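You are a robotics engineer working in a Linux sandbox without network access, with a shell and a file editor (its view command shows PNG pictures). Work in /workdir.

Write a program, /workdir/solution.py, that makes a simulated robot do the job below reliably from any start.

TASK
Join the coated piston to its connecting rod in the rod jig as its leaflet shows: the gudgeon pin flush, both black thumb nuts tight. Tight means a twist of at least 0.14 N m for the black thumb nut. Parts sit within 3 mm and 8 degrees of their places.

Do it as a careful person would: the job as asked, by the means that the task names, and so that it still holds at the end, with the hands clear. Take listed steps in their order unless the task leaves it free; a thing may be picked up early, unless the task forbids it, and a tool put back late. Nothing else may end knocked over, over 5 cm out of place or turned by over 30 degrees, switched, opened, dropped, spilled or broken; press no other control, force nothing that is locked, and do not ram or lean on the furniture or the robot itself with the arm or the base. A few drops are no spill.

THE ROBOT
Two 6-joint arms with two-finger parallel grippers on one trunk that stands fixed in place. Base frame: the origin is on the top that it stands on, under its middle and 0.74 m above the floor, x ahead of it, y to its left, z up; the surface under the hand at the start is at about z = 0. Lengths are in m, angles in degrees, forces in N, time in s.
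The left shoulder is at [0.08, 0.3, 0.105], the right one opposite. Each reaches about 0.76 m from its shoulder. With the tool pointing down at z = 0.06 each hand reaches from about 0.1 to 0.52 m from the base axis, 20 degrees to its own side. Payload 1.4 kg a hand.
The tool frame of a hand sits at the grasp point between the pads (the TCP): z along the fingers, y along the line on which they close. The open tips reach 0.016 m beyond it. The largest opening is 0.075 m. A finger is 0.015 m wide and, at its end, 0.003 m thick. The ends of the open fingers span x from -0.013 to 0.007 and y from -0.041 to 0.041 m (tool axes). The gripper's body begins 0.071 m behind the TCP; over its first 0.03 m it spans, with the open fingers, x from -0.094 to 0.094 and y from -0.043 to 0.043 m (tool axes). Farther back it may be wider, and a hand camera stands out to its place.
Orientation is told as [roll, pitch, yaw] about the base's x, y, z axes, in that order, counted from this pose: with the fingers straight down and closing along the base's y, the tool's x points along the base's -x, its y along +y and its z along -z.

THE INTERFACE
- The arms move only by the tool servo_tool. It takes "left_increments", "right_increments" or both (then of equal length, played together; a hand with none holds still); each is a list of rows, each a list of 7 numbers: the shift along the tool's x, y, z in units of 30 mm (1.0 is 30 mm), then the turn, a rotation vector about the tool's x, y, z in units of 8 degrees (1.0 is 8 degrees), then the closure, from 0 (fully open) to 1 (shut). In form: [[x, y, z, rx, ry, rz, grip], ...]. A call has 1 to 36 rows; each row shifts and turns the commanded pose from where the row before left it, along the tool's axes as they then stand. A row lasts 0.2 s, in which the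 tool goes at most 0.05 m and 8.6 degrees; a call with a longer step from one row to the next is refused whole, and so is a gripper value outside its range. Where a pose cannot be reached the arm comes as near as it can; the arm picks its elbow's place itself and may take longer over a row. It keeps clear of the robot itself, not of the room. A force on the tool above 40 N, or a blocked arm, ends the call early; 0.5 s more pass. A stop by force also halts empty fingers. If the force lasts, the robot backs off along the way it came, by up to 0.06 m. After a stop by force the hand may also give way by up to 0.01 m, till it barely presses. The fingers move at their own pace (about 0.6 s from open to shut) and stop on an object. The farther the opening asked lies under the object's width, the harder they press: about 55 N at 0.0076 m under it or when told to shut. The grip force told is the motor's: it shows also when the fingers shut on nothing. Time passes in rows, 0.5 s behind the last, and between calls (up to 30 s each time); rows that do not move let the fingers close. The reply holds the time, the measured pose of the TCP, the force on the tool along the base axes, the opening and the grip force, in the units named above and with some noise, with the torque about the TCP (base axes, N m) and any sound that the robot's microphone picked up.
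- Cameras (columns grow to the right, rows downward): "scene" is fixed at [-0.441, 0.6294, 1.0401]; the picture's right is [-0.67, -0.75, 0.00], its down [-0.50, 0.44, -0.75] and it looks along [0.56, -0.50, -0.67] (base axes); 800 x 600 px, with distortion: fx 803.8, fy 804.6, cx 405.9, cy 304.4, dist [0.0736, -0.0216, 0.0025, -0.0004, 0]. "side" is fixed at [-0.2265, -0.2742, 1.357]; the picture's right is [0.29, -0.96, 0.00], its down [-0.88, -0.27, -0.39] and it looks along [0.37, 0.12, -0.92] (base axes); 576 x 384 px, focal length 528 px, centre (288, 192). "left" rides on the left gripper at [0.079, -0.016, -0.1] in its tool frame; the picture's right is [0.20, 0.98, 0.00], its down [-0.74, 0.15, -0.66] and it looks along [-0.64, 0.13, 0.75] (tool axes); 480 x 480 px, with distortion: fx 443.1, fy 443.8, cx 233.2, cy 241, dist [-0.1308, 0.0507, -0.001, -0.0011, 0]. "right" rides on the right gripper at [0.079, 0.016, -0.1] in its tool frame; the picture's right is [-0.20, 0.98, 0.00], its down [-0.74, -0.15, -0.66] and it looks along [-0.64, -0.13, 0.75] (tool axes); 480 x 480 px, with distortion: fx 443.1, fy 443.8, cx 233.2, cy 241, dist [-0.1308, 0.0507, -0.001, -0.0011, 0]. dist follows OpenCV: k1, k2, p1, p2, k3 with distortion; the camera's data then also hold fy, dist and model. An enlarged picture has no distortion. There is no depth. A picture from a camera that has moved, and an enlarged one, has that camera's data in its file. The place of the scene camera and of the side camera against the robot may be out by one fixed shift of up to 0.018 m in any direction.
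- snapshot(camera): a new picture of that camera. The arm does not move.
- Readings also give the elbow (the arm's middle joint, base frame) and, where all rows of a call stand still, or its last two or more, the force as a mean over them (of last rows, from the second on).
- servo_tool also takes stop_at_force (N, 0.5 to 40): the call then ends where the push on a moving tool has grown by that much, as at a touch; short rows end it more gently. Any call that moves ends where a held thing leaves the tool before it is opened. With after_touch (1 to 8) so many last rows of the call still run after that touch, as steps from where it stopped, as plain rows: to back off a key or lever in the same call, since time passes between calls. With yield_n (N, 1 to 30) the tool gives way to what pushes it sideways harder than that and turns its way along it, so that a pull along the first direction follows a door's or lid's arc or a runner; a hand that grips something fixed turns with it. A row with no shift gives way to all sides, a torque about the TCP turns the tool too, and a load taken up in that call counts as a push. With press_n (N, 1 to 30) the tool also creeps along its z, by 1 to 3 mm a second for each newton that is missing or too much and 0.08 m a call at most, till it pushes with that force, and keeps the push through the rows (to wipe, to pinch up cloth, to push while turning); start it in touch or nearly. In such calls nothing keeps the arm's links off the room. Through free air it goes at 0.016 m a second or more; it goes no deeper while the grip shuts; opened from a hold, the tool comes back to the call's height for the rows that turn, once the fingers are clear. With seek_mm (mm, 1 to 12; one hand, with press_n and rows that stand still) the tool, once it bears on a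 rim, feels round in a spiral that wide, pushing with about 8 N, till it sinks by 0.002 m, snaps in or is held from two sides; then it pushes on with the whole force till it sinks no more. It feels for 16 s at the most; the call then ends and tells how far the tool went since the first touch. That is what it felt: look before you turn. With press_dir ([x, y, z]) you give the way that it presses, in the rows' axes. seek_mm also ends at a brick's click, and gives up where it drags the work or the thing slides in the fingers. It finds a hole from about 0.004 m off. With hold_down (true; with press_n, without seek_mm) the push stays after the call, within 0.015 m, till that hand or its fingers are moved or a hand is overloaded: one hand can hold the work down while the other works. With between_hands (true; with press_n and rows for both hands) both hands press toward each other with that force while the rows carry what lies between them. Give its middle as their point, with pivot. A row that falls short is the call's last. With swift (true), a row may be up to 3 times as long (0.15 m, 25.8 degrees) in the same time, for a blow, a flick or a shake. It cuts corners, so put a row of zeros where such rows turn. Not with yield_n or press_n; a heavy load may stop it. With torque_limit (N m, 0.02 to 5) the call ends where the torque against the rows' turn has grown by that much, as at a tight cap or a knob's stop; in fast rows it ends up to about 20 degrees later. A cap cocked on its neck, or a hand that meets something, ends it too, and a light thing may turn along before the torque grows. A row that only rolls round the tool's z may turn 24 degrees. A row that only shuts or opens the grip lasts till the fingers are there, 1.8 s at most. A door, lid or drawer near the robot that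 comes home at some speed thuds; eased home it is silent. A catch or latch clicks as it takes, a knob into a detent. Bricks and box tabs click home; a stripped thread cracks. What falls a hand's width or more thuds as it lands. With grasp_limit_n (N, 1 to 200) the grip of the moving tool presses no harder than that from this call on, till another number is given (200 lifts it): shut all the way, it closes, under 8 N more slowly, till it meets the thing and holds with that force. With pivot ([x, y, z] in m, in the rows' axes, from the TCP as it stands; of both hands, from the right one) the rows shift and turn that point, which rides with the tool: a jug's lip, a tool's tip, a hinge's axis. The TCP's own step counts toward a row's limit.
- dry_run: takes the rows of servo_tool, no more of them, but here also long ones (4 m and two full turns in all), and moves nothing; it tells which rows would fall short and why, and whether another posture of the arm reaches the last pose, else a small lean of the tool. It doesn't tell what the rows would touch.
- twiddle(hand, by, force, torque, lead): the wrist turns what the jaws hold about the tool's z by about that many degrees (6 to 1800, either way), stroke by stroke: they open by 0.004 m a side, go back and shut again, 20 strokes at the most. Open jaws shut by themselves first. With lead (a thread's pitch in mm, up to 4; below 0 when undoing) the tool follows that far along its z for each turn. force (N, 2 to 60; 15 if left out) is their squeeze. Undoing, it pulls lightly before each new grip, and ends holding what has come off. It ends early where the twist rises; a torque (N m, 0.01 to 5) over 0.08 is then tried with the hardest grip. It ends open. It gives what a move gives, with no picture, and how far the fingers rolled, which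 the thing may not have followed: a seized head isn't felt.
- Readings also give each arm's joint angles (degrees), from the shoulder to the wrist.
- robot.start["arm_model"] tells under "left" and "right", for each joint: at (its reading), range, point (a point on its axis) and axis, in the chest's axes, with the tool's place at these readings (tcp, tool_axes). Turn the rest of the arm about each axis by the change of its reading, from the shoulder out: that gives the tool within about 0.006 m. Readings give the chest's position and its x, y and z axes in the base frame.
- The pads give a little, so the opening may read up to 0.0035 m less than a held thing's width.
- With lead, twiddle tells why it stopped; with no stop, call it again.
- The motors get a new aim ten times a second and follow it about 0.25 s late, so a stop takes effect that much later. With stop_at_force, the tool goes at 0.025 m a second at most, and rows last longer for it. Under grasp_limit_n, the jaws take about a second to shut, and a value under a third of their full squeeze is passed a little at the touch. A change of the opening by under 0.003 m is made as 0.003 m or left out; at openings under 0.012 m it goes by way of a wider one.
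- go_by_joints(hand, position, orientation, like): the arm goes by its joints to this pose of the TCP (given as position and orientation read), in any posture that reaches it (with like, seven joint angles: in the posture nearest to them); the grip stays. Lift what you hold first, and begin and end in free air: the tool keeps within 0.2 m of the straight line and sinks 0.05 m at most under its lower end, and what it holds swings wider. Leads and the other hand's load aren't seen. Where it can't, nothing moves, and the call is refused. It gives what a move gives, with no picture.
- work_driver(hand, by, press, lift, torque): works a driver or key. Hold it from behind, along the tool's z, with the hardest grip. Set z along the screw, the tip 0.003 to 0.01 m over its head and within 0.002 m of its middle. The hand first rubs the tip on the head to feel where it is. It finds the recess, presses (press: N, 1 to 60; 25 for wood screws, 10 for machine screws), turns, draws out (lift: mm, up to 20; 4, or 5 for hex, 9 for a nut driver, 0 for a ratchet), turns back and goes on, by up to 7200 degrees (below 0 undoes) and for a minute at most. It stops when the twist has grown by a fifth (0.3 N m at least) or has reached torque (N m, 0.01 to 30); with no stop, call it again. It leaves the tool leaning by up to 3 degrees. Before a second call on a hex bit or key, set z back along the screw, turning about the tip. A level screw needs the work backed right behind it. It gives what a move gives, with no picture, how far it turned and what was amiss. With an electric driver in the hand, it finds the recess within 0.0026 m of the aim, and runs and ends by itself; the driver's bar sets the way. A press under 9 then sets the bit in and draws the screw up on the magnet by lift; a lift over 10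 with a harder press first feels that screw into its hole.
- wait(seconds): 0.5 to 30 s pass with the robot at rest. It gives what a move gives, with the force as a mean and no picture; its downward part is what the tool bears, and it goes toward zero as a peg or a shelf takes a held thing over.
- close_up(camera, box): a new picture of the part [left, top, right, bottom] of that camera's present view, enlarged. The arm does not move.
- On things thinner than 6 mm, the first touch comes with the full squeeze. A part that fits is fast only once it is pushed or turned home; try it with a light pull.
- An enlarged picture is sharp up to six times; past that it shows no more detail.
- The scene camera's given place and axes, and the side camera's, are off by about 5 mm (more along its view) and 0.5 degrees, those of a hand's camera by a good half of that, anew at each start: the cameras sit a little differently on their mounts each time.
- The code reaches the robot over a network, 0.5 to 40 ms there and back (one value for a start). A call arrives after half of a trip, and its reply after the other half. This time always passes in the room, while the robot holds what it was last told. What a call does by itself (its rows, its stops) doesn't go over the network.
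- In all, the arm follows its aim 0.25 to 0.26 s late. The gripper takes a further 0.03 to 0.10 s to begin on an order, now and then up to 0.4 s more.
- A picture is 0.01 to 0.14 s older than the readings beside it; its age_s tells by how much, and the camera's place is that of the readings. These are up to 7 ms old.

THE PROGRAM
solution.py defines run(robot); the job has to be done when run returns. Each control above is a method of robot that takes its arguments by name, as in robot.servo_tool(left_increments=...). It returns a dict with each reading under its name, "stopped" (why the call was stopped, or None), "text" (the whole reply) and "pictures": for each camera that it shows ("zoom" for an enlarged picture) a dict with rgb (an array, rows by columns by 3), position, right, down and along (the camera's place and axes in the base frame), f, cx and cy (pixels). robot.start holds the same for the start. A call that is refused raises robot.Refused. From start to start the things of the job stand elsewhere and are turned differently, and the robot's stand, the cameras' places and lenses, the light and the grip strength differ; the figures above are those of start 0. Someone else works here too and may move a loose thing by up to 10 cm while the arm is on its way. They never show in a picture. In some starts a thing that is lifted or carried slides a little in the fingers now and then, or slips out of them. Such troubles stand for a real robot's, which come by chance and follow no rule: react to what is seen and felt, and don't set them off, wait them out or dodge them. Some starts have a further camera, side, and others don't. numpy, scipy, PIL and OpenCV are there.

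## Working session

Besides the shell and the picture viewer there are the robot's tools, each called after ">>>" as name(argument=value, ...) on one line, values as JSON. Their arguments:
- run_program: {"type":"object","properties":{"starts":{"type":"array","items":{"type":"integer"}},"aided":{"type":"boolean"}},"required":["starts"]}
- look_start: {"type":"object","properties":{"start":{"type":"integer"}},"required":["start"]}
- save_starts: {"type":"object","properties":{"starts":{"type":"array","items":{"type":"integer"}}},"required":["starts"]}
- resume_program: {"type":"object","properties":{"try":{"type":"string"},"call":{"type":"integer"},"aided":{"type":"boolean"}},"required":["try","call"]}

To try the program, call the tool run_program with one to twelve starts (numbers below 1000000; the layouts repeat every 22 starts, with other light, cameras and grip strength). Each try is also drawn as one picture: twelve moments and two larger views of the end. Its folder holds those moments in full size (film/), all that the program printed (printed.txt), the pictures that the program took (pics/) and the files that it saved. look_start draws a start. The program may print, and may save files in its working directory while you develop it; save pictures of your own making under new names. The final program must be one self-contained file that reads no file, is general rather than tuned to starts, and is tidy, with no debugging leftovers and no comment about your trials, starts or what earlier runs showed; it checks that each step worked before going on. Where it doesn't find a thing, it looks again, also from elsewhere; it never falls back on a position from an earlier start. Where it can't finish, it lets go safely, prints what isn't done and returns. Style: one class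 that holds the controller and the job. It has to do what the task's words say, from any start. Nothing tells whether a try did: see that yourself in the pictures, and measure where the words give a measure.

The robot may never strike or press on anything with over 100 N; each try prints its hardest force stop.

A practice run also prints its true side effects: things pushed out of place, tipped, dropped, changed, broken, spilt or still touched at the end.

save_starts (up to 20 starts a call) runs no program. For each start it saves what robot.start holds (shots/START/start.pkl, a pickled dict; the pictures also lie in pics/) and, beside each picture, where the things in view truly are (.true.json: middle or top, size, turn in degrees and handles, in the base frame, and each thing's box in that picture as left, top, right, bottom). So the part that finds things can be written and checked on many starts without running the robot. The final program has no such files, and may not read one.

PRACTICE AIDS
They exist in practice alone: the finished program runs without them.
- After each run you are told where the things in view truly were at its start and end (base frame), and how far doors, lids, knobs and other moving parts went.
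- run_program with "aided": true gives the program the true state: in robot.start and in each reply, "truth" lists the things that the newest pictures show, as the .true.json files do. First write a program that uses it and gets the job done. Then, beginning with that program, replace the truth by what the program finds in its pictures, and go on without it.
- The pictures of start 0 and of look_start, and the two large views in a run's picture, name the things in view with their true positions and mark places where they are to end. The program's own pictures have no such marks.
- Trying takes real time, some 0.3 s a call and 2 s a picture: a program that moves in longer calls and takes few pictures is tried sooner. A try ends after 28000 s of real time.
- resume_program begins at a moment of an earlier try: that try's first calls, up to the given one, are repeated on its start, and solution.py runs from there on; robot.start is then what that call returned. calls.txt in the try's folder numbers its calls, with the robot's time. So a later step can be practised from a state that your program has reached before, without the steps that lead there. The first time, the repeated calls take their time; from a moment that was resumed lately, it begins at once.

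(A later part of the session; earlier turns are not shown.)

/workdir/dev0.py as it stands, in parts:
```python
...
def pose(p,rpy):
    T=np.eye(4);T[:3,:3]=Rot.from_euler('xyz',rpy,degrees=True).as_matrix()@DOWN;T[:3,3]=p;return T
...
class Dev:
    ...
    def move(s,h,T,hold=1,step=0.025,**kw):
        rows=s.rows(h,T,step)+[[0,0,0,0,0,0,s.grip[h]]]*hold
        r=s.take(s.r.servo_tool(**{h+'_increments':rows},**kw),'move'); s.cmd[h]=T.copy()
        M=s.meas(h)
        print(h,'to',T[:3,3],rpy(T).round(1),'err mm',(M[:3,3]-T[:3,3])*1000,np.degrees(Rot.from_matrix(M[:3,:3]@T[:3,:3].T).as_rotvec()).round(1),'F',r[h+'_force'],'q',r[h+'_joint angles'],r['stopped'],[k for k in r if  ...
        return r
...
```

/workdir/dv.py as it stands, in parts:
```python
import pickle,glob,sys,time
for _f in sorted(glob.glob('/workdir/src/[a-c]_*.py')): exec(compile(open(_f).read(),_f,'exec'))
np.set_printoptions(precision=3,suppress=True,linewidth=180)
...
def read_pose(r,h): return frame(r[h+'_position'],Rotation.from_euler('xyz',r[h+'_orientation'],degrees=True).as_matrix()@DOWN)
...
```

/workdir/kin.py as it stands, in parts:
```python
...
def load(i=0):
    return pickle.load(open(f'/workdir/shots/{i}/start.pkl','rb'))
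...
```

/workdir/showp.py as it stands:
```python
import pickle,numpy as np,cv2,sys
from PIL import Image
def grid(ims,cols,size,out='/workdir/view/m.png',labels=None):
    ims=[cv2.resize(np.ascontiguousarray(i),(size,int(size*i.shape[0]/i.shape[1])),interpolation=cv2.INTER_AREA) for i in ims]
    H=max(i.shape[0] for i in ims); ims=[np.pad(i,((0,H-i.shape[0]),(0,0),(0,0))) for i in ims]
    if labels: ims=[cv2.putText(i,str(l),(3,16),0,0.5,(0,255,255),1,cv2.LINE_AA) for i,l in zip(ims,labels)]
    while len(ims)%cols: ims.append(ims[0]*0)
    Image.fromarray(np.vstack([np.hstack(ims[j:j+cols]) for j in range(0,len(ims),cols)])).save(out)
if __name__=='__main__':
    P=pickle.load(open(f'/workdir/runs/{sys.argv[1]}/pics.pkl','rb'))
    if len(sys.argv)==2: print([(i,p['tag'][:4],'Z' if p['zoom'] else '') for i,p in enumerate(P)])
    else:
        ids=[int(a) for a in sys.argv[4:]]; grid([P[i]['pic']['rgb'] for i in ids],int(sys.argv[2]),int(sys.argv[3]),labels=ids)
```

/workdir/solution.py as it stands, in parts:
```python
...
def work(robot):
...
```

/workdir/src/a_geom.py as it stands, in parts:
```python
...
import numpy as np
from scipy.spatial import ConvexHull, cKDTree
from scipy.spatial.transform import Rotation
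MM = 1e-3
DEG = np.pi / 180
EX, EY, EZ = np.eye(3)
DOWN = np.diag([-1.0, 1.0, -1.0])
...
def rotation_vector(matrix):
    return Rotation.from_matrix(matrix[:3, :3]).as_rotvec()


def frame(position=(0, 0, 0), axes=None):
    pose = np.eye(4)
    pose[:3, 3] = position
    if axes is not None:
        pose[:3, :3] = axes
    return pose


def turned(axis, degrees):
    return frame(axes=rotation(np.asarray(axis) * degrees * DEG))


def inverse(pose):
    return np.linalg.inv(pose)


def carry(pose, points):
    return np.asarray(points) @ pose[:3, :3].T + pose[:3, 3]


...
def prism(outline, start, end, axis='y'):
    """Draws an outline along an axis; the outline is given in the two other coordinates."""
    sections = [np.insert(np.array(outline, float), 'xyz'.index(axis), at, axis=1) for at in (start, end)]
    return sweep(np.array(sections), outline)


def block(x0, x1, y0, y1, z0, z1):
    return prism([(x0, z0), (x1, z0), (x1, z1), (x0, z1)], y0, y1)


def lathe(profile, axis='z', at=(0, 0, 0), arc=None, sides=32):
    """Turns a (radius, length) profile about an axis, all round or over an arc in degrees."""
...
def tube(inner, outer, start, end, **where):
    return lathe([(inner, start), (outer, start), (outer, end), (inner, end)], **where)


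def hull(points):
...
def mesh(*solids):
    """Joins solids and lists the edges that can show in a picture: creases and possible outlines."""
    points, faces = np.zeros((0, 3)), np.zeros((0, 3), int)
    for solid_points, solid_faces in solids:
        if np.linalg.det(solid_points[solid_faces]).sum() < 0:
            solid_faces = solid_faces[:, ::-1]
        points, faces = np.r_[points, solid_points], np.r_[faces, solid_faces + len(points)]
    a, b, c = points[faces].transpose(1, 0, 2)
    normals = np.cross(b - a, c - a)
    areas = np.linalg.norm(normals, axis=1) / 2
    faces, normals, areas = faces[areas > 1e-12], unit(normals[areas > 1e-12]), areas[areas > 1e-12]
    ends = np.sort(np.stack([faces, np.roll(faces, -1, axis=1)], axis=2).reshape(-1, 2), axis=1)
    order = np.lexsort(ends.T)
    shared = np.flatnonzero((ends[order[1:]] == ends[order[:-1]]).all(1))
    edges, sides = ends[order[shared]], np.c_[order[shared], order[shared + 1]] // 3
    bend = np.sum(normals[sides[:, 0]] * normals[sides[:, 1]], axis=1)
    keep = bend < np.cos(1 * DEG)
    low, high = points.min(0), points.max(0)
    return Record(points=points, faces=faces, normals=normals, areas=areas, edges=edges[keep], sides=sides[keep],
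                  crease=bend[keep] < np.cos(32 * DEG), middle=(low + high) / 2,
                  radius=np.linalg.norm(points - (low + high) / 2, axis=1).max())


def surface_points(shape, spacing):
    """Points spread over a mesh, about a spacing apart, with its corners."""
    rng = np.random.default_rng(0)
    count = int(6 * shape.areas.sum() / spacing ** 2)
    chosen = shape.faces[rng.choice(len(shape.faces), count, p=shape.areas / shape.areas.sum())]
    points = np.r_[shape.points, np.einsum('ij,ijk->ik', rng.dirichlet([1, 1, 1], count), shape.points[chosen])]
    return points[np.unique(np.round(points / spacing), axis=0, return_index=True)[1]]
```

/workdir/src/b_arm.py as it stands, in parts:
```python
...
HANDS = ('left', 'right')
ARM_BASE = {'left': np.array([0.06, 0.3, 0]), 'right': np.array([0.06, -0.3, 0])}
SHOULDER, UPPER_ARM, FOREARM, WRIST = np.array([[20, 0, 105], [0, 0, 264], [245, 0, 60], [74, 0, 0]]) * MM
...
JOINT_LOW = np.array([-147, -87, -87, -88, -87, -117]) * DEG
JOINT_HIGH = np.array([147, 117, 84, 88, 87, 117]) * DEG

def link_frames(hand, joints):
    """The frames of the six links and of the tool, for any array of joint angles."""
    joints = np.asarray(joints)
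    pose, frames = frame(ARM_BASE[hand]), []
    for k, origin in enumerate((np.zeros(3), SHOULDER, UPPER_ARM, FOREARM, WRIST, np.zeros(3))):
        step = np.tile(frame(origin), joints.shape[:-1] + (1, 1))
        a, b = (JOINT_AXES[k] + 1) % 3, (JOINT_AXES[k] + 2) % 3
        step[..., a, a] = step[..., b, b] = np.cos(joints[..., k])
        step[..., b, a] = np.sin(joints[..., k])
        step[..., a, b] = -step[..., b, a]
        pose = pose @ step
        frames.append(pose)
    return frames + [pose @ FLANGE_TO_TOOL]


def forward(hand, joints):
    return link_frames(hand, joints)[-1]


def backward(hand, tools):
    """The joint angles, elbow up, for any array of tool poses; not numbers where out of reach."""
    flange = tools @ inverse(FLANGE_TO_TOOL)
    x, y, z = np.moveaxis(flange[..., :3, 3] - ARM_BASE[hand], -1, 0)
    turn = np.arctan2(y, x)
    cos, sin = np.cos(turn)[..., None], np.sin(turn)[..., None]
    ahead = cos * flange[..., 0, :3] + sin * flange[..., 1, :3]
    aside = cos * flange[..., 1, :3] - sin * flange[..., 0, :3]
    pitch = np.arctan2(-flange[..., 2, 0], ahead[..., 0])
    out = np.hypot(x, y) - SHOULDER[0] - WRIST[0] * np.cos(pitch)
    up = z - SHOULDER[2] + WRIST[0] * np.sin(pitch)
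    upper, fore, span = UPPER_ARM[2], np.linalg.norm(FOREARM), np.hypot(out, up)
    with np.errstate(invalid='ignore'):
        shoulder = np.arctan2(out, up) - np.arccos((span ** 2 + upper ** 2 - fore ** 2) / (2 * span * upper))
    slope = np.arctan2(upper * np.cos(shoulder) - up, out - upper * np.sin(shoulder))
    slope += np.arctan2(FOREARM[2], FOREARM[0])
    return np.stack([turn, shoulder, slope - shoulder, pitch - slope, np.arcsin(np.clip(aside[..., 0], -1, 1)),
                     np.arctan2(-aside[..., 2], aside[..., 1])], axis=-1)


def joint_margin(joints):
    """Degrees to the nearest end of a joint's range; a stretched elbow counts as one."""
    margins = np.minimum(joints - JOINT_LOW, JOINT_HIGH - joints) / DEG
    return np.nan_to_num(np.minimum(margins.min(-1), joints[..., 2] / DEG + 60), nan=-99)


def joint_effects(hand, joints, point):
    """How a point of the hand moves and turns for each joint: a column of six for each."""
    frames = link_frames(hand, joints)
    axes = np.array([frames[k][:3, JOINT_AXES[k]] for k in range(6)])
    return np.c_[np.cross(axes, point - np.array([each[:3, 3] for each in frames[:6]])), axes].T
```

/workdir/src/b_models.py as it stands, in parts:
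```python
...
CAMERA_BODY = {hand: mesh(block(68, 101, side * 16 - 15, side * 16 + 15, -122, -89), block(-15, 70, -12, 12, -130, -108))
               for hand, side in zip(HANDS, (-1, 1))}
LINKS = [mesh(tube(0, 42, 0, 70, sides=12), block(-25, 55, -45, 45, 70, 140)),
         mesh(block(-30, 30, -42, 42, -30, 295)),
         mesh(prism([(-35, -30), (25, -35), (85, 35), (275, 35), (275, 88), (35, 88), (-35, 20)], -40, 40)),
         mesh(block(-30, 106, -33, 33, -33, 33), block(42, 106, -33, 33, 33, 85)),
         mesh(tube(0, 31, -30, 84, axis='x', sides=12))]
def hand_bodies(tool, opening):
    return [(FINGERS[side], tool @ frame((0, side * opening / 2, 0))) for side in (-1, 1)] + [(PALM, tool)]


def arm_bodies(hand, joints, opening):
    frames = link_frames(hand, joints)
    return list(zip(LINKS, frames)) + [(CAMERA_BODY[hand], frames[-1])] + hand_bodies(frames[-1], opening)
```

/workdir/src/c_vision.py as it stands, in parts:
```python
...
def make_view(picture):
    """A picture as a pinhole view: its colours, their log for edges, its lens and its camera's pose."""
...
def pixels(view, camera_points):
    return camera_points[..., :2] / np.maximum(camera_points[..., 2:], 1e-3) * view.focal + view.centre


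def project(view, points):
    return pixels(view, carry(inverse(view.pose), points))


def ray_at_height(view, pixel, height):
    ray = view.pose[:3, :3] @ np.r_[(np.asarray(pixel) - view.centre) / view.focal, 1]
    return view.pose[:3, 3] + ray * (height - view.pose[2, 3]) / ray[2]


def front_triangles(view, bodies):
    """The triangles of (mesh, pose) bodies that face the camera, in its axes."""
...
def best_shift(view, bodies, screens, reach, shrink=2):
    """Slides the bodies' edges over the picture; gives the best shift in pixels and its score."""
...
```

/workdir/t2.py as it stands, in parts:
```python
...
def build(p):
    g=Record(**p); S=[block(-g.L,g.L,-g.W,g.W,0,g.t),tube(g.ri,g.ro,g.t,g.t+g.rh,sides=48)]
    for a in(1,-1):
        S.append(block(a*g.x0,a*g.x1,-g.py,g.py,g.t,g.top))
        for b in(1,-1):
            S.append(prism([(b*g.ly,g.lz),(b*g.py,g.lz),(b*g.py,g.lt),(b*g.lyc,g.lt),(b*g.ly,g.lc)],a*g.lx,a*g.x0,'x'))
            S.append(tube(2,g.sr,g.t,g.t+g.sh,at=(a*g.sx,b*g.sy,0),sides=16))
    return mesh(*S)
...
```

View /workdir/view/m.png

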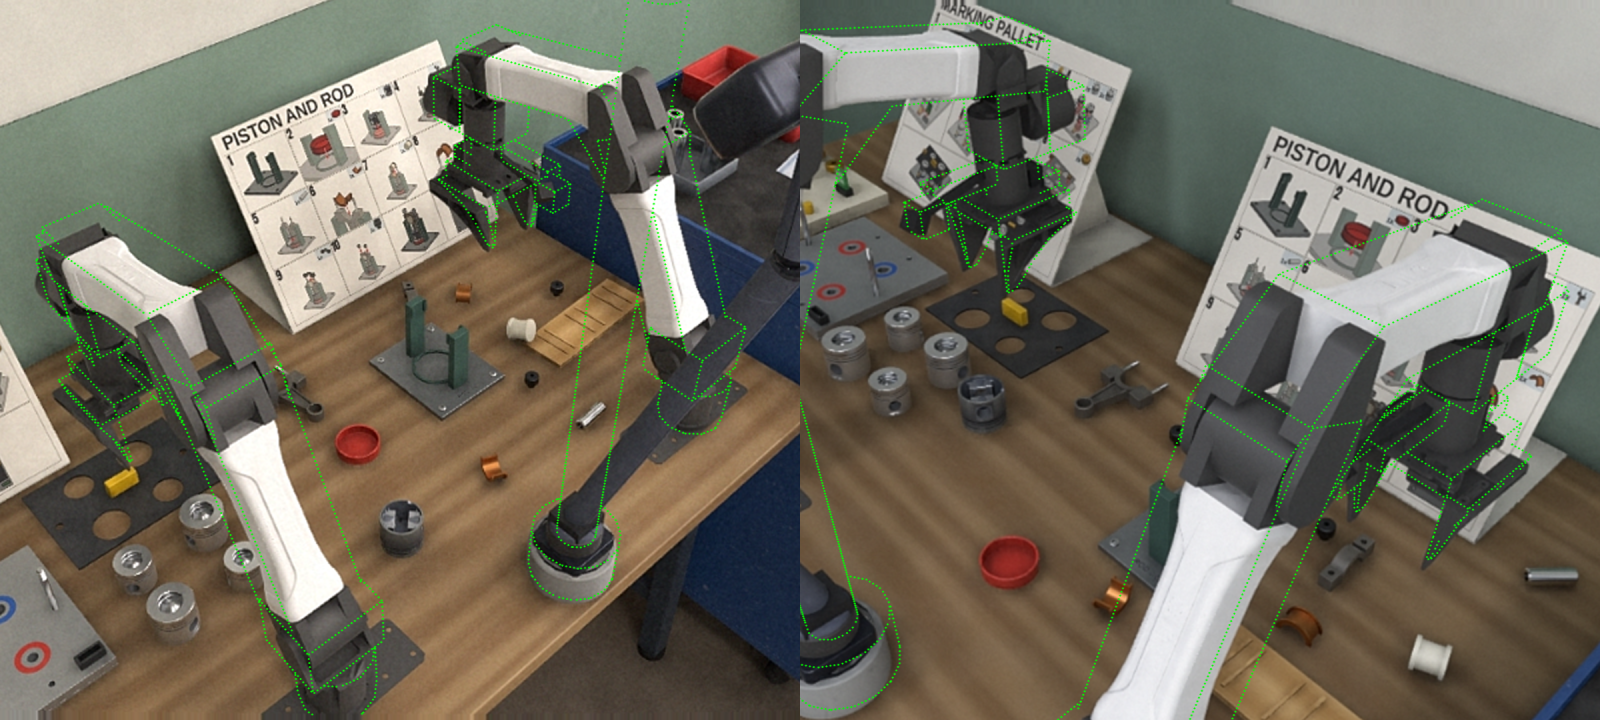

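```bash
cd /workdir
cat > src/b_things.py <<'EOF'


# ---------------------------------------------------------------- the things of the job

PLATE = 12.0
BORE = 29.1
ROD_LENGTH = 71.2
STUD = 26.8


def jig_mesh():
    solids = [block(-75, 75, -59.5, 59.5, 0, PLATE), tube(29.8, 34.3, PLATE, PLATE + 3, sides=48)]
    for a in (1, -1):
        solids.append(block(a * 38.2, a * 49.2, -13.4, 13.4, PLATE, PLATE + 94))
        for b in (1, -1):
            lip = [(8.6, 76.3), (13.4, 76.3), (13.4, 94.5), (10.85, 94.5), (8.6, 90.7)]
            solids += [prism([(b * y, PLATE + z) for y, z in lip], a * 33.4, a * 38.2, 'x'),
                       tube(2, 4.95, PLATE, PLATE + 1.8, at=(a * 63.3, b * 48.2, 0), sides=16)]
    return mesh(*solids)


def piston_mesh():
    solids = [lathe([(0, 0), (25.1, 0), (25.1, 45.3), (23.4, 45.3), (23.4, 8), (0, 8)], sides=48)]
    for a in (1, -1):
        solids += [block(-12.4, 12.4, a * 8.1, a * 21.4, 8, 40), tube(0, 8.2, a * 8.05, a * 25.1, axis='y', at=(0, 0, BORE))]
    return mesh(*solids)


def rod_mesh():
    solids = [tube(8.3, 11, -7.5, 7.5, axis='y'), tube(16, 22, -7.5, 7.5, axis='y', at=(0, 0, ROD_LENGTH), arc=(180, 360)),
              prism([(-6.4, 8), (6.4, 8), (12.3, 54), (-12.3, 54)], -5.5, 5.5)]
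    for a in (1, -1):
        solids += [block(a * 17, a * 35.3, -7, 7, ROD_LENGTH - 21, ROD_LENGTH - 0.05),
                   tube(0, 2.5, ROD_LENGTH - 1, ROD_LENGTH + 28.6, at=(a * STUD, 0, 0), sides=16)]
    return mesh(*solids)


def cap_mesh():
    solids = [tube(16, 21.2, -7.5, 7.5, axis='y', arc=(0, 180))]
    for a in (1, -1):
        solids += [block(a * 19.5, a * 35.3, -7.4, 7.4, 0.05, 14.9), tube(0, 2.9, 1, 14.95, at=(a * STUD, 0, 0), sides=16)]
    return mesh(*solids)


def flanged(inner, outer, rim, inside, outside):
    return [(inner, -outside), (rim, -outside), (rim, -inside), (outer, -inside),
            (outer, inside), (rim, inside), (rim, outside), (inner, outside)]


JIG = jig_mesh()
SHAPES = dict(
    cup=mesh(lathe([(0, 0), (29.4, 0), (29.4, 13.6), (27, 13.6), (27, 2), (0, 2)], sides=48)),
    piston=piston_mesh(),
    rod=rod_mesh(),
    pin=mesh(lathe([(4, -25), (5.8, -25), (7, -23), (7, 23), (5.8, 25), (4, 25)], axis='y')),
    shell=mesh(lathe(flanged(13, 15.5, 18.2, 8.5, 10.3), axis='y', arc=(180, 360))),
    spool=mesh(lathe(flanged(0, 13, 16.2, 11.4, 15.5), axis='y')),
    cap=cap_mesh(),
    nut=mesh(lathe([(2.9, 0), (5.2, 0), (5.2, 7), (10, 7), (10, 18), (9.2, 18.9), (2.9, 18.9)])))

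# A part's colour, the axis that it is round about, if any, and the turns that it can lie in, the usual ones first.
UPRIGHT, OVERTURNED, ON_FACE, ON_END = np.eye(4), turned(EY, 180), turned(EX, 90), turned(EY, 90)
KINDS = dict(
    cup=Record(colour='red', round=EZ, rests=[UPRIGHT], rare=[OVERTURNED]),
    piston=Record(colour='grey', round=None, rests=[UPRIGHT], rare=[]),
    rod=Record(colour='grey', round=None, rests=[ON_FACE], rare=[]),
    cap=Record(colour='grey', round=None, rests=[UPRIGHT], rare=[ON_FACE]),
    spool=Record(colour='white', round=EY, rests=[UPRIGHT], rare=[ON_FACE]),
    pin=Record(colour='grey', round=EY, rests=[UPRIGHT], rare=[ON_FACE]),
    shell=Record(colour='copper', round=None, rests=[UPRIGHT, OVERTURNED], rare=[ON_FACE]),
    nut=Record(colour='black', round=EZ, rests=[UPRIGHT], rare=[OVERTURNED, ON_FACE]))


def on_table(shape, turn, spot=(0, 0), height=0.0):
    """The pose of a shape that lies in some turn with its middle over a spot."""
    middle = carry(turn, shape.middle)
    return frame((spot[0] - middle[0], spot[1] - middle[1], height - carry(turn, shape.points)[:, 2].min())) @ turn
EOF
cat > src/c_find.py <<'EOF'


# ---------------------------------------------------------------- colours

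def ramp(values, low, high):
    return np.clip((values - low) / (high - low), 0, 1)


def hues(view):
    """Red and blue against green, and brightness, all as logs."""
    tones = np.log(cv2.GaussianBlur(view.rgb.astype(np.float32), (0, 0), 1.0) + 8)
    return np.stack([tones[..., 0] - tones[..., 1], tones[..., 2] - tones[..., 1], tones.mean(2)], axis=2)


def wood_hue(view):
    """The hue of the table: the commonest warm one in a picture."""
    found = hues(view)[::3, ::3].reshape(-1, 3)
    warmth = found[:, 0] - found[:, 1]
    found = found[(warmth > 0.28) & (warmth < 0.9)]
    return np.median(found, axis=0) if len(found) > 500 else np.array([0.2, -0.3, 4.6])


def colour_maps(view, wood):
    """For each named colour, how much each pixel looks like it, from 0 to 1."""
    red, blue, light = np.moveaxis(hues(view) - wood, 2, 0).astype(np.float32)
    plain = ramp(0.9 * blue - 1.2 * red, 0.14, 0.28) * ramp(-blue, -0.75, -0.6)
    green = ramp(-red, 0.33, 0.45) * ramp(-blue, -0.6, -0.45)
    return dict(green=green, grey=plain * (1 - green), white=plain * ramp(light, 0.15, 0.5),
                black=ramp(-light, 0.45, 0.8) * ramp(-red, 0, 0.1) * (1 - green),
                red=ramp(red, 0.35, 0.6) * ramp(blue, -0.05, 0.1),
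                copper=ramp(red, 0.1, 0.25) * ramp(-blue, 0, 0.12))


def silhouette(view, bodies, grow=0):
    mask = np.zeros(view.size[::-1], np.uint8)
    triangles = front_triangles(view, bodies)
    for corners in np.clip(pixels(view, triangles[triangles[:, :, 2].min(1) > 0.003]), -2e4, 2e4):
        cv2.fillConvexPoly(mask, np.round(corners * 16).astype(np.int32), 1, shift=4)
    return widened(mask, grow)


def widened(mask, grow):
    if grow < 1:
        return mask > 0
    return cv2.distanceTransform((mask == 0).astype(np.uint8), cv2.DIST_L2, 3) <= grow


def pixels_per_metre(view, point):
    return view.focal[0] / max(carry(inverse(view.pose), point)[2], 0.02)


def blob_spots(view, likeness, size, height, count):
    """The spots on the table where a colour is densest over about a given size."""
    density = cv2.GaussianBlur(likeness, (0, 0), size * pixels_per_metre(view, ray_at_height(view, view.size / 2, 0)) / 3)
    spots = []
    for _ in range(count):
        _, best, _, pixel = cv2.minMaxLoc(density)
        if best < 0.1:
            break
        spots.append(ray_at_height(view, pixel, height))
        cv2.circle(density, pixel, int(size * pixels_per_metre(view, spots[-1])), 0, -1)
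    return spots
EOF
cat > t9.py <<'EOF'
from dv import *
ims=[];out={}
for i in range(20):
    s=pickle.load(open(f'shots/{i}/start.pkl','rb')); v=make_view(s['pictures']['scene']); t=time.time()
    v.screens=sum((arm_bodies(h,backward(h,read_pose(s,h)),.075) for h in HANDS),[])
    C=colour_maps(v,wood_hue(v))
    area=silhouette(v,[(mesh(block(200,430,-330,30,0,100)),np.eye(4))])&~silhouette(v,v.screens)
    best=None
    for spot in blob_spots(v,C['green']*area,.05,.055,4):
        for yaw in(-8,0,8):
            T=frame(spot*[1,1,0])@turned(EZ,yaw); sh,sc=best_shift(v,[(JIG,T)],[],45)
            if best is None or sc>best[0]: best=(sc,frame(ray_at_height(v,project(v,T[:3,3])+sh,0))@turned(EZ,yaw))
    if best is None: print(i,'none'); continue
    T=best[1]; f=fit([v],[(JIG,T)],[],T,np.array([.01,.01,1e-4,.005,.005,.1]),(6,4,3),spacing=3); T=f.move@T; out[i]=T
    print(i,'%.2f %.2f %d'%(best[0],f.score,f.count),T[:2,3],'%.1f'%(rotation_vector(T)[2]/DEG),'r %.3f'%np.linalg.norm(carry(T,[.027,0,0])-ARM_BASE['right']),v.pose[:3,3],wood_hue(v),'%.1fs'%(time.time()-t))
    if i in(0,8,14,17):
        im=np.zeros_like(v.rgb,float)
        for k,c in dict(green=(0,255,0),grey=(90,90,160),white=(160,160,90),black=(160,-90,90),red=(255,0,0),copper=(255,160,0)).items(): im+=C[k][...,None]*c
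        ims.append(np.clip(im,0,255).astype(np.uint8)[150:550,150:700])
pickle.dump(out,open('jigs.pkl','wb')); grid(ims,2,550)
EOF
python t9.py
```

```text
0 0.68 0.63 371 [ 0.339 -0.096] 0.1 r 0.367 [-0.441  0.629  1.04 ] [ 0.232 -0.316  4.606] 0.1s
1 0.66 0.54 486 [ 0.282 -0.064] -0.2 r 0.343 [-0.149  0.362  0.855] [ 0.214 -0.304  4.623] 0.1s
2 0.68 0.55 518 [ 0.338 -0.213] -0.8 r 0.317 [-0.106  0.299  0.873] [ 0.217 -0.31   4.41 ] 0.1s
3 none
4 0.69 0.57 507 [ 0.286 -0.049] -1.0 r 0.356 [-0.137  0.404  0.901] [ 0.196 -0.311  4.576] 0.1s
5 0.62 0.62 228 [ 0.353 -0.205] 0.4 r 0.334 [-0.151 -0.809  1.183] [ 0.171 -0.292  4.729] 0.1s
6 0.65 0.62 387 [ 0.304 -0.087] -0.3 r 0.344 [-0.474  0.526  1.004] [ 0.214 -0.303  4.432] 0.1s
7 0.68 0.53 430 [ 0.273 -0.036] -0.7 r 0.357 [-0.231  0.66   0.985] [ 0.183 -0.28   4.592] 0.1s
8 0.71 0.52 564 [ 0.274 -0.041] -1.8 r 0.353 [-0.197  0.471  0.635] [ 0.152 -0.252  4.729] 0.1s
9 0.68 0.57 531 [ 0.324 -0.097] -1.0 r 0.355 [-0.279  0.488  0.641] [ 0.192 -0.253  4.455] 0.1s
10 0.67 0.60 552 [ 0.293 -0.059] 0.2 r 0.355 [-0.046  0.362  0.861] [ 0.243 -0.318  4.545] 0.1s
11 0.68 0.55 531 [ 0.295 -0.059] -0.5 r 0.356 [-0.136  0.434  0.809] [ 0.161 -0.255  4.741] 0.1s
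12 0.67 0.58 442 [ 0.293 -0.151] -0.4 r 0.300 [-0.287  0.603  0.664] [ 0.24  -0.344  4.483] 0.1s
13 0.67 0.60 550 [ 0.293 -0.045] -0.6 r 0.364 [-0.137  0.447  0.814] [ 0.186 -0.296  4.656] 0.1s
14 0.69 0.52 477 [ 0.327 -0.107] -1.9 r 0.351 [-0.259  0.495  0.742] [ 0.226 -0.315  4.488] 0.1s
15 0.69 0.50 525 [ 0.327 -0.186] -0.6 r 0.315 [-0.141  0.451  0.743] [ 0.225 -0.36   4.349] 0.1s
16 0.68 0.62 439 [ 0.351 -0.213] -0.1 r 0.330 [0.087 0.517 0.795] [ 0.203 -0.306  4.941] 0.1s
17 0.66 0.58 512 [ 0.291 -0.059] -0.3 r 0.353 [-0.237  0.4    0.779] [ 0.198 -0.326  4.557] 0.1s
18 0.70 0.52 484 [ 0.337 -0.182] -2.1 r 0.326 [-0.191  0.483  0.808] [ 0.206 -0.321  4.79 ] 0.1s
19 0.68 0.50 543 [ 0.295 -0.096] -1.8 r 0.331 [-0.054  0.412  0.85 ] [ 0.203 -0.297  4.575] 0.1s
```

View /workdir/view/m.png

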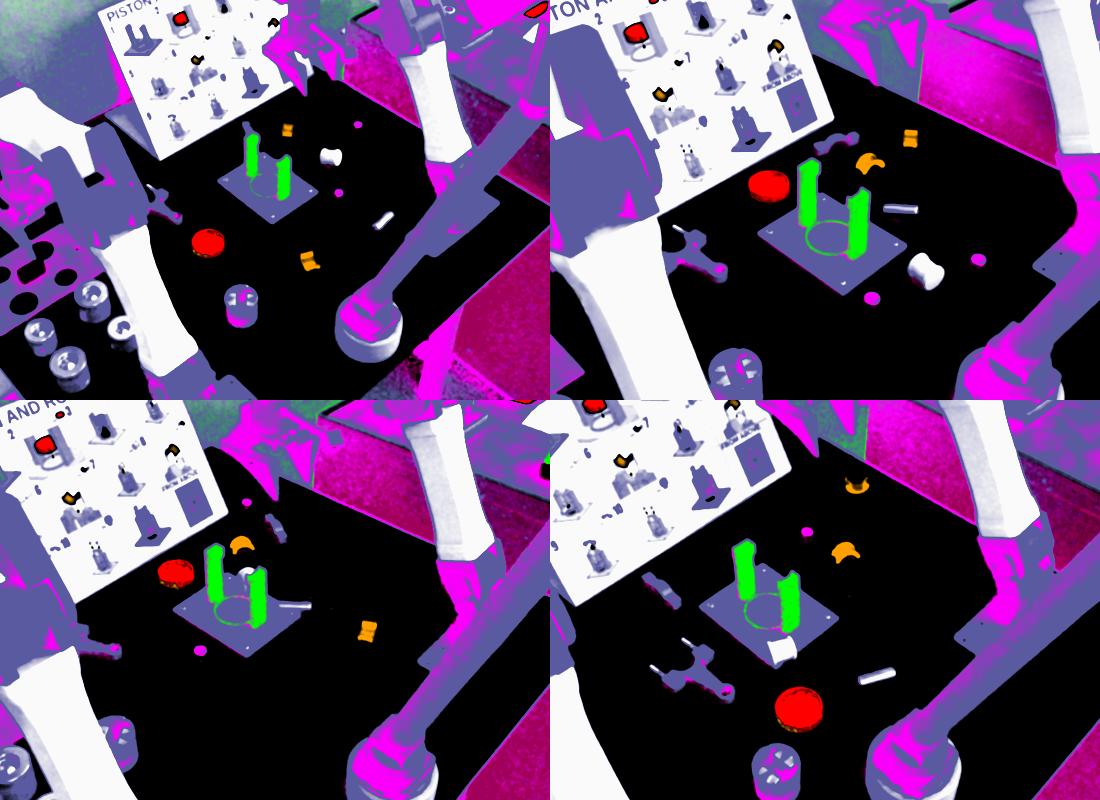

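```bash
cd /workdir; python - <<'EOF'
s=open('src/b_arm.py').read()
s=s.replace("ARM_BASE = {'left': np.array([0.06, 0.3, 0]), 'right': np.array([0.06, -0.3, 0])}","ARM_BASE = {'left': frame((0.06, 0.3, 0)), 'right': frame((0.06, -0.3, 0))}")
s=s.replace("def link_frames(hand,","def link_frames(base,").replace("pose, frames = frame(ARM_BASE[hand]), []","pose, frames = base, []")
s=s.replace("def forward(hand, joints):\n    return link_frames(hand, joints)[-1]","def forward(base, joints):\n    return link_frames(base, joints)[-1]")
s=s.replace("def backward(hand,","def backward(base,").replace("flange = tools @ inverse","flange = inverse(base) @ tools @ inverse").replace("flange[..., :3, 3] - ARM_BASE[hand]","flange[..., :3, 3]")
s=s.replace("def joint_effects(hand,","def joint_effects(base,").replace("frames = link_frames(hand, joints)\n    axes","frames = link_frames(base, joints)\n    axes")
s+='''

def read_tool(readings, hand):
    axes = Rotation.from_euler('xyz', readings[hand + '_orientation'], degrees=True).as_matrix()
    return frame(readings[hand + '_position'], axes @ DOWN)


def joint_steps(start, goal, length):
    """Joint angles from start to goal, in steps that move the hand by about a length."""
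    count = int(np.abs((goal - start) * LEVERS).sum() / length) + 1
    return np.linspace(start, goal, count + 1)[1:]
'''
s=s.replace("\n\ndef link_frames","LEVERS = np.array([0.35, 0.4, 0.35, 0.25, 0.18, 0.13])\nFRICTION = np.array([0.55, 1.3, 0.9, 0.8, 0.8, 0.8]) * DEG\nLAG = np.array([0.35, 1.1, 1.0, 0.65, 0.7, 0.55]) * DEG\n\n\ndef link_frames",1)
open('src/b_arm.py','w').write(s)
s=open('src/b_models.py').read()
s=s.replace("def arm_bodies(hand, joints, opening):\n    frames = link_frames(hand, joints)","def arm_bodies(hand, base, joints, opening):\n    frames = link_frames(base, joints)")
s+='''

MAST = mesh(tube(0, 52, 0, 65, sides=16), tube(0, 40, 65, 130, sides=12),
            hull([(x - 0.35 * z, y, z + 100) for x in (-25, 25) for y in (-25, 25) for z in (0, 600)]))


def cloud(shape, spacing):
    if spacing not in shape.clouds:
        shape.clouds[spacing] = surface_points(shape, spacing)
    return shape.clouds[spacing]


def body_points(bodies, spacing):
    """Surface points of (mesh, pose) bodies; large meshes get them farther apart."""
    return np.concatenate([carry(pose, cloud(shape, spacing if shape.radius < 0.11 else max(spacing, 12 * MM)))
                           for shape, pose in bodies])
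'''
open('src/b_models.py','w').write(s)
s=open('src/a_geom.py').read()
s=s.replace("middle=(low + high) / 2,\n","middle=(low + high) / 2, clouds={},\n")
s=s.replace("    return np.asarray(points) @ pose[:3, :3].T + pose[:3, 3]\n","""    if pose.ndim == 2:
        return np.asarray(points) @ pose[:3, :3].T + pose[:3, 3]
    return points @ pose[..., :3, :3].swapaxes(-1, -2) + pose[..., None, :3, 3]
""")
s=s.replace("from scipy.spatial import","from scipy.sparse.csgraph import dijkstra\nfrom scipy.spatial import")
open('src/a_geom.py','w').write(s)
EOF
cat >> src/b_things.py <<'EOF'


# What else stands on the bench, in the jig's axes.
FURNITURE = mesh(prism([(150, 0), (330, 0), (260, 290), (245, 290)], -360, 130),
                 prism([(150, 0), (330, 0), (260, 290), (245, 290)], 280, 750),
                 block(-400, 330, -600, -345, -20, 130), block(-200, 150, 290, 600, 0, 55),
                 block(330, 340, -600, 750, 0, 600))
EOF
cat > src/f_move.py <<'EOF'


# ---------------------------------------------------------------- the job

class Trouble(Exception):
    """A step did not work."""


class PistonJob:
    def __init__(self, robot):
        self.robot = robot
        self.rng = np.random.default_rng(0)
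        self.jig = None
        self.room = [(MAST, np.eye(4))]
        self.parts = {}
        self.wood = {}
        self.arms = {}
        for hand in HANDS:
            mount = inverse(read_tool(robot.start, hand)) @ make_view(robot.start['pictures'][hand]).pose
            self.arms[hand] = Record(mount=mount, base=ARM_BASE[hand], command=None, grip=0.0, load=None, hold=None)
        self.note(robot.start)

    # ------------------------------------------------------------ readings and rows

    def note(self, reply):
        self.readings = reply
        for hand, arm in self.arms.items():
            arm.read = backward(ARM_BASE[hand], read_tool(reply, hand))
            arm.opening = reply[hand + '_grip_width']
        return reply

    def joints(self, hand):
        return self.arms[hand].read

    def tool(self, hand):
        return forward(self.arms[hand].base, self.joints(hand))

    def anchor(self, hand):
        """Makes sure that the commanded pose, from which rows count, is known."""
        arm = self.arms[hand]
        if arm.command is None:
            aim = np.clip(arm.read, JOINT_LOW, JOINT_HIGH)
            tool = forward(ARM_BASE[hand], aim)
            orientation = Rotation.from_matrix(tool[:3, :3] @ DOWN).as_euler('xyz', degrees=True)
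            self.note(self.robot.go_by_joints(hand=hand, position=tool[:3, 3].tolist(), orientation=orientation.tolist(),
                                              like=list(self.readings[hand + '_joint angles'])))
            arm.command = aim

    def rows(self, hand, start, aims):
        tools = forward(ARM_BASE[hand], np.array([start, *aims]))
        steps = inverse(tools[:-1]) @ tools[1:]
        return [[*(step[:3, 3] / 0.03).tolist(), *(rotation_vector(step) / DEG / 8).tolist(), self.arms[hand].grip]
                for step in steps]

    def play(self, hand, aims, **options):
        """Sends the arm through joint aims, given as readings; tells whether it ran them all."""
        arm = self.arms[hand]
        self.anchor(hand)
        path = [arm.command]
        for aim in np.clip(aims, JOINT_LOW, JOINT_HIGH):
            step = np.abs(self.rows(hand, path[-1], [aim])[0][:6])
            count = int(max(np.linalg.norm(step[:3]) / 1.5, np.linalg.norm(step[3:]))) + 1
            path += list(np.linspace(path[-1], aim, count + 1)[1:])
        for first in range(1, len(path), 36):
            aims = path[first:first + 36]
            reply = self.note(self.robot.servo_tool(**{hand + '_increments': self.rows(hand, arm.command, aims)}, **options))
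            arm.command = aims[-1]
            if reply['stopped'] or any('out of reach' in key for key in reply):
                print('The %s arm was stopped: %s' % (hand, reply['stopped'] or 'out of reach'))
                arm.command = None
                return False
        return True

    def glide(self, hand, path, **options):
        """Follows a row of joint angles, leading each joint by what its friction holds it back."""
        arm = self.arms[hand]
        path = np.array([arm.read, *path])
        leads = LAG * np.clip(np.diff(path, axis=0) / (0.1 * DEG), -1, 1)
        aims = path[1:] + leads
        return self.play(hand, [*aims, aims[-1], aims[-1], path[-1]], **options)

    # ------------------------------------------------------------ keeping clear

    def bodies(self, hand):
        arm = self.arms[hand]
        return arm_bodies(hand, arm.base, self.joints(hand), arm.opening)

    def obstacles(self, hand, without=()):
        other = HANDS[hand == 'left']
        things = [(part.shape, part.pose) for name, part in self.parts.items() if name not in without]
        return cKDTree(np.r_[body_points(self.room + things, 2.5 * MM), body_points(self.bodies(other), 10 * MM)])

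    def clearance(self, hand, joints, obstacles, opening, fine=False):
        """For each set of joint angles, how far the arm keeps from obstacles, the table and itself."""
        arm = self.arms[hand]
        frames = link_frames(arm.base, np.nan_to_num(joints))
        hand_points = body_points(hand_bodies(np.eye(4), opening) + [(CAMERA_BODY[hand], np.eye(4))], (16 - 11 * fine) * MM)
        hand_points = carry(frames[-1], hand_points)
        points = np.concatenate([hand_points] + [carry(frames[k], cloud(LINKS[k], 30 * MM)) for k in (1, 2, 3, 4)], axis=1)
        room = np.minimum(obstacles.query(points, distance_upper_bound=0.03)[0], points[..., 2]).min(1)
        own = []
        for link, length, radius in ((0, 0.14, 0.06), (1, 0.29, 0.055)):
            local = carry(inverse(frames[link]), hand_points)
            local[..., 2] -= np.clip(local[..., 2], 0, length)
            own.append(np.linalg.norm(local, axis=2).min(1) - radius)
        wrist = np.linalg.norm(frames[4][:, :2, 3] - arm.base[:2, 3], axis=1) - 0.07
        return np.min([room, *own, wrist, np.full(len(room), 0.03)], axis=0)

    def reachable(self, hand, path):
        """Asks the robot whether it would follow a row of joint angles from where it is."""
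        self.anchor(hand)
        picks = np.unique(np.linspace(0, len(path) - 1, 36).round().astype(int))
        reply = self.robot.dry_run(**{hand + '_increments': self.rows(hand, self.arms[hand].command, np.array(path)[picks])})
        self.last_dry = reply['text']
        return reply['text']

    def route(self, hand, goal, margin=0.025):
        """A clear way through the air to some joint angles, as joint angles in short steps, or None."""
        start, opening, obstacles = self.joints(hand), self.arms[hand].opening, self.obstacles(hand)
        ends = np.array([start, goal])
        tight = 0.8 * self.clearance(hand, ends, obstacles, opening) - MM

        def clear(joints):
            away = np.abs((joints[:, None] - ends) * LEVERS).sum(2)
            needed = np.minimum((tight + 0.1 * away).min(1), margin)
            return (self.clearance(hand, joints, obstacles, opening) >= needed)

        nodes, refused = ends, []
        for spread in (0, 8, 15, 25, 40):
            shares = self.rng.choice([0, 0, 0.25, 0.5, 0.75, 1, 1], (4 * spread, 1))
            lifts = self.rng.uniform(0, 1, (4 * spread, 6)) * [0, -1.5, -1, 1, 0, 0]
            new = start + shares * (goal - start) + spread * DEG * (lifts + self.rng.normal(0, 0.5, lifts.shape))
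            new = new[joint_margin(new) > 2]
            nodes = np.r_[nodes, new[clear(new)]] if len(new) else nodes
            lengths = np.linalg.norm((nodes[:, None] - nodes) * LEVERS, axis=2) + 0.01
            for _ in range(60):
                for a, b in refused:
                    lengths[a, b] = lengths[b, a] = 0
                before = dijkstra(lengths, indices=1, return_predecessors=True)[1]
                if before[0] < 0:
                    break
                legs, a = {}, 0
                while a != 1:
                    legs[a, before[a]] = joint_steps(nodes[a], nodes[before[a]], 0.02)
                    a = before[a]
                blocked = [leg for leg, steps in legs.items() if not clear(steps).all()]
                if not blocked:
                    return np.concatenate([joint_steps(nodes[a], nodes[b], 0.06) for a, b in legs])
                refused += blocked
        return None

    def travel(self, hand, goal):
        path = self.route(hand, goal)
        if path is None:
            return False
        return self.glide(hand, path)

    def viewpoints(self, hand, point, distances, elevations, count=1500):
        """Joint angles from which the hand's camera has a point in clear view, above the fingers."""
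        arm = self.arms[hand]
        angles = np.c_[self.rng.uniform(-180, 180, count), 90 - self.rng.uniform(*elevations, count),
                       self.rng.uniform(-180, 180, count)]
        cameras = np.tile(np.eye(4), (count, 1, 1))
        cameras[:, :3, :3] = Rotation.from_euler('ZYZ', angles, degrees=True).as_matrix() @ DOWN
        cameras[:, :3, 3] = point - cameras[:, :3, 2] * self.rng.uniform(*distances, (count, 1))
        joints = backward(arm.base, cameras @ turned(EX, -11) @ inverse(arm.mount))
        joints = joints[joint_margin(joints) > 5]
        return joints[self.clearance(hand, joints, self.obstacles(hand), arm.opening) > 0.025]
EOF
cat > dev1.py <<'EOF'
import pickle,time
np.set_printoptions(precision=3,suppress=True,linewidth=180)
def run(robot):
    j=PistonJob(robot); P=[]
    s=robot.start; J=pickle.load(open('/workdir/jigs.pkl','rb')); import os
    n=int(os.getcwd().split('start')[-1]); j.jig=J[n%22]; j.room+=[(JIG,j.jig),(FURNITURE,j.jig),(mesh(block(-250,150,-350,330,0,45)),j.jig)]
    def shot(h,zoom=False):
        p=robot.snapshot(camera=h)['pictures'][h]; rd={k:v for k,v in j.readings.items() if k not in('pictures','arm_model')}
        P.append(dict(tag='jig',hand=h,zoom=False,pic=p,read=rd,cmd=j.arms[h].command))
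    for h in HANDS:
        a=j.arms[h]; q=a.read; t=j.readings['time_s']; j.anchor(h); print('anchor',(a.read-q)/DEG,j.readings['time_s']-t)
    park=np.array([0,-30,-20,70,0,0])*DEG
    for h in HANDS: print(h,j.travel(h,park),(j.arms[h].read-park)/DEG)
    P.append(dict(tag='scene',hand='scene',zoom=False,pic=robot.snapshot(camera='scene')['pictures']['scene'],read={k:v for k,v in j.readings.items() if k!='pictures'}))
    errs=[]
    for h,N in(('right',34),('left',16)):
        V=j.viewpoints(h,carry(j.jig,[0,0,.04]),(.2,.42),(25,88),4000); print(h,len(V))
        for q in V[:N]:
            t=time.time(); path=j.route(h,q)
            if path is None: print('no route',q/DEG); continue
            txt=j.reachable(h,path)
            if len(P)<3 or 'short' in txt and 'no row' not in txt.lower(): print(repr(txt[:300]))
            if not j.glide(h,path): print(q/DEG); continue
            errs.append((j.arms[h].read-q)/DEG); j.play(h,[j.arms[h].read]); shot(h)
        j.travel(h,park)
    print(np.mean(errs,0),np.std(errs,0))
    pickle.dump(P,open('pics.pkl','wb'))
EOF
cat > build.sh <<'EOF'
#!/bin/bash
# usage: build.sh [tail file]
cd /workdir; cat src/a_*.py src/b_arm.py src/b_models.py src/b_things.py src/c_vision.py src/c_find.py src/[d-y]_*.py ${1:-src/z_run.py} > solution.py; python -c "import solution"
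EOF
chmod +x build.sh; ./build.sh dev1.py
sed -i "s#for _f in sorted(glob.glob('/workdir/src/\[a-c\]_\*.py')):#for _f in ['/workdir/src/'+x+'.py' for x in 'a_geom b_arm b_models b_things c_vision c_find'.split()]+sorted(glob.glob('/workdir/src/[d-e]_*.py')):#" dv.py
cat > t10.py <<'EOF'
import solution as S,pickle,time,numpy as np
class R: start=pickle.load(open('shots/19/start.pkl','rb'))
j=S.PistonJob(R); j.jig=pickle.load(open('jigs.pkl','rb'))[19]; j.room+=[(S.JIG,j.jig),(S.FURNITURE,j.jig)]
park=np.array([0,-30,-20,70,0,0])*S.DEG; print(S.forward(S.ARM_BASE['right'],park))
for h in S.HANDS:
    t=time.time(); p=j.route(h,park); print(len(p),time.time()-t); j.arms[h].read=park
for h in S.HANDS:
    t=time.time(); V=j.viewpoints(h,S.carry(j.jig,[0,0,.04]),(.2,.42),(25,88),4000); print(len(V),time.time()-t)
    for q in V[:10]:
        t=time.time(); p=j.route(h,q); print(None if p is None else len(p),'%.2f'%(time.time()-t),end='; '); j.arms[h].read=q
    j.arms[h].read=park
EOF
python t10.py
```

```text
[[-0.342  0.     0.94   0.27 ]
 [ 0.     1.     0.    -0.3  ]
 [-0.94   0.    -0.342  0.436]
 [ 0.     0.     0.     1.   ]]Traceback (most recent call last):
  File "/workdir/t10.py", line 6, in <module>
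    t=time.time(); p=j.route(h,park); print(len(p),time.time()-t); j.arms[h].read=park
                                            ~~~^^^
TypeError: object of type 'NoneType' has no len()
```

```bash
cd /workdir; cat > t11.py <<'EOF'
from dv import *
J=pickle.load(open('jigs.pkl','rb')); ims=[]
for i in (0,2,8,9,12,13,16,19):
    s=pickle.load(open(f'shots/{i}/start.pkl','rb')); v=make_view(s['pictures']['scene'])
    X,Y=np.meshgrid(np.linspace(.35,-.3,260),np.linspace(.5,-.5,400),indexing='ij')
    uv=project(v,carry(J[i],np.stack([X,Y,0*X],-1))).astype(np.float32)
    im=cv2.remap(v.rgb,uv,None,cv2.INTER_LINEAR)
    im[20::40,::4]=(0,255,255); im[::4,::40]=(0,255,255); ims.append(im)
grid(ims,4,440)
EOF
python t11.py
cat >> t10.py <<'EOF'
EOF
python - <<'EOF'
import solution as S,pickle,time,numpy as np
np.set_printoptions(precision=3,suppress=True,linewidth=180)
class R: start=pickle.load(open('shots/19/start.pkl','rb'))
j=S.PistonJob(R); j.jig=pickle.load(open('jigs.pkl','rb'))[19]; j.room+=[(S.JIG,j.jig),(S.FURNITURE,j.jig)]
park=np.array([0,-30,-20,70,0,0])*S.DEG
for h in S.HANDS: print(j.joints(h)/S.DEG,j.clearance(h,np.linspace(j.joints(h),park,12),j.obstacles(h),.075))
EOF
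```

```text
[ -0.467  25.103 -11.477  77.166  -0.512  -0.867] [ 0.009  0.014  0.014  0.015  0.017  0.019  0.022  0.025  0.026  0.026  0.026 -0.001]
[  0.477  25.903 -16.373  81.462   0.614   0.777] [ 0.005  0.018  0.03   0.03   0.03   0.03   0.03   0.03   0.03   0.03   0.03  -0.001]
```

View /workdir/view/m.png

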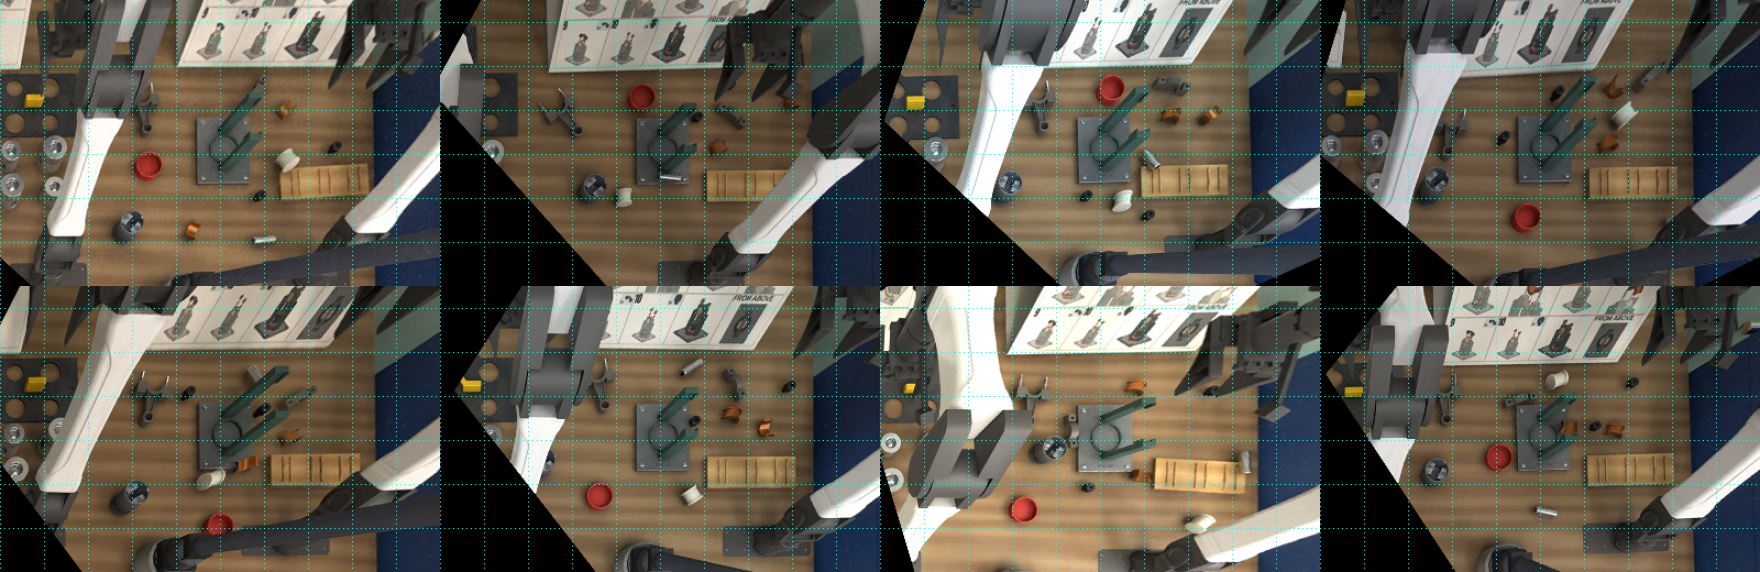

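```bash
cd /workdir; python - <<'EOF'
s=open('src/b_things.py').read()
i=s.index('FURNITURE = ')
s=s[:i]+'''FURNITURE = mesh(prism([(175, 0), (340, 0), (340, 600), (330, 600), (330, 290), (265, 290)], -350, 750),
                 block(-400, 330, -600, -345, -20, 130), block(-150, 175, 315, 600, 0, 55))
'''
open('src/b_things.py','w').write(s)
EOF
sed -i 's/\[0,-30,-20,70,0,0\]/[0,-15,-5,80,0,0]/' dev1.py t10.py; ./build.sh dev1.py; python t10.py
```

```text
[[-0.866  0.     0.5    0.303]
 [ 0.     1.     0.    -0.3  ]
 [-0.5    0.    -0.866  0.27 ]
 [ 0.     0.     0.     1.   ]]
6 0.23111319541931152
7 0.01643514633178711
295 0.1110696792602539
11 0.02; 15 0.02; 10 0.02; 9 0.02; 31 0.05; 15 0.02; 6 0.01; 20 0.02; 12 0.02; 9 0.02; 245 0.2045729160308838
17 0.03; 4 0.01; 18 0.04; 8 0.02; 13 0.03; 18 0.04; 17 0.06; 14 0.13; 7 0.02; 13 0.06; 
```

>>> run_program(starts=[19])

```text
start 19: the program ran to its end; ended at 243 s after 167 calls; force stops 0; side effects: none; picture: runs/010_start19/film.png
truly, at the start (base frame, m): 
truly, at the end (base frame, m): 
anchor [-0.045  0.    -0.001 -0.    -0.001 -0.045] 0.8
anchor [0. 0. 0. 0. 0. 0.] 0.7
left True [-0.035 -0.712  0.526  0.386  0.116 -0.378]
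right True [ 0.52  -0.663  0.271  0.393 -0.11   0.19 ]
right 115
no route [40.179 -5.35   9.163 76.751  3.74  26.631]
no route [ 6.042 10.267 14.696 75.647 39.701 87.393]
no route [10.195 -5.818 15.462 79.414 33.074  7.636]
no route [ 3.094  4.21   9.835 82.345 40.761 81.229]
no route [ 6.593  3.366 12.774 78.729 38.458 59.562]
no route [ 74.859  -0.42   20.291  73.833 -37.57  -88.165]
no route [ 65.267 -12.075  29.968  58.427 -29.761  94.2  ]
no route [ 5.402  3.368 12.362 79.804 39.436 62.087]
no route [  58.157   -1.928   19.46    67.784  -17.99  -103.699]
no route [ 33.416   4.127  -1.343  81.686   9.455 107.268]
no route [11.841 -5.929 12.987 77.099 32.423 77.644]
'every row is in reach'
'every row is in reach'
left 184
[-0.012  0.013  0.065  0.029 -0.024  0.045] [0.169 0.407 0.36  0.263 0.327 0.363]
```

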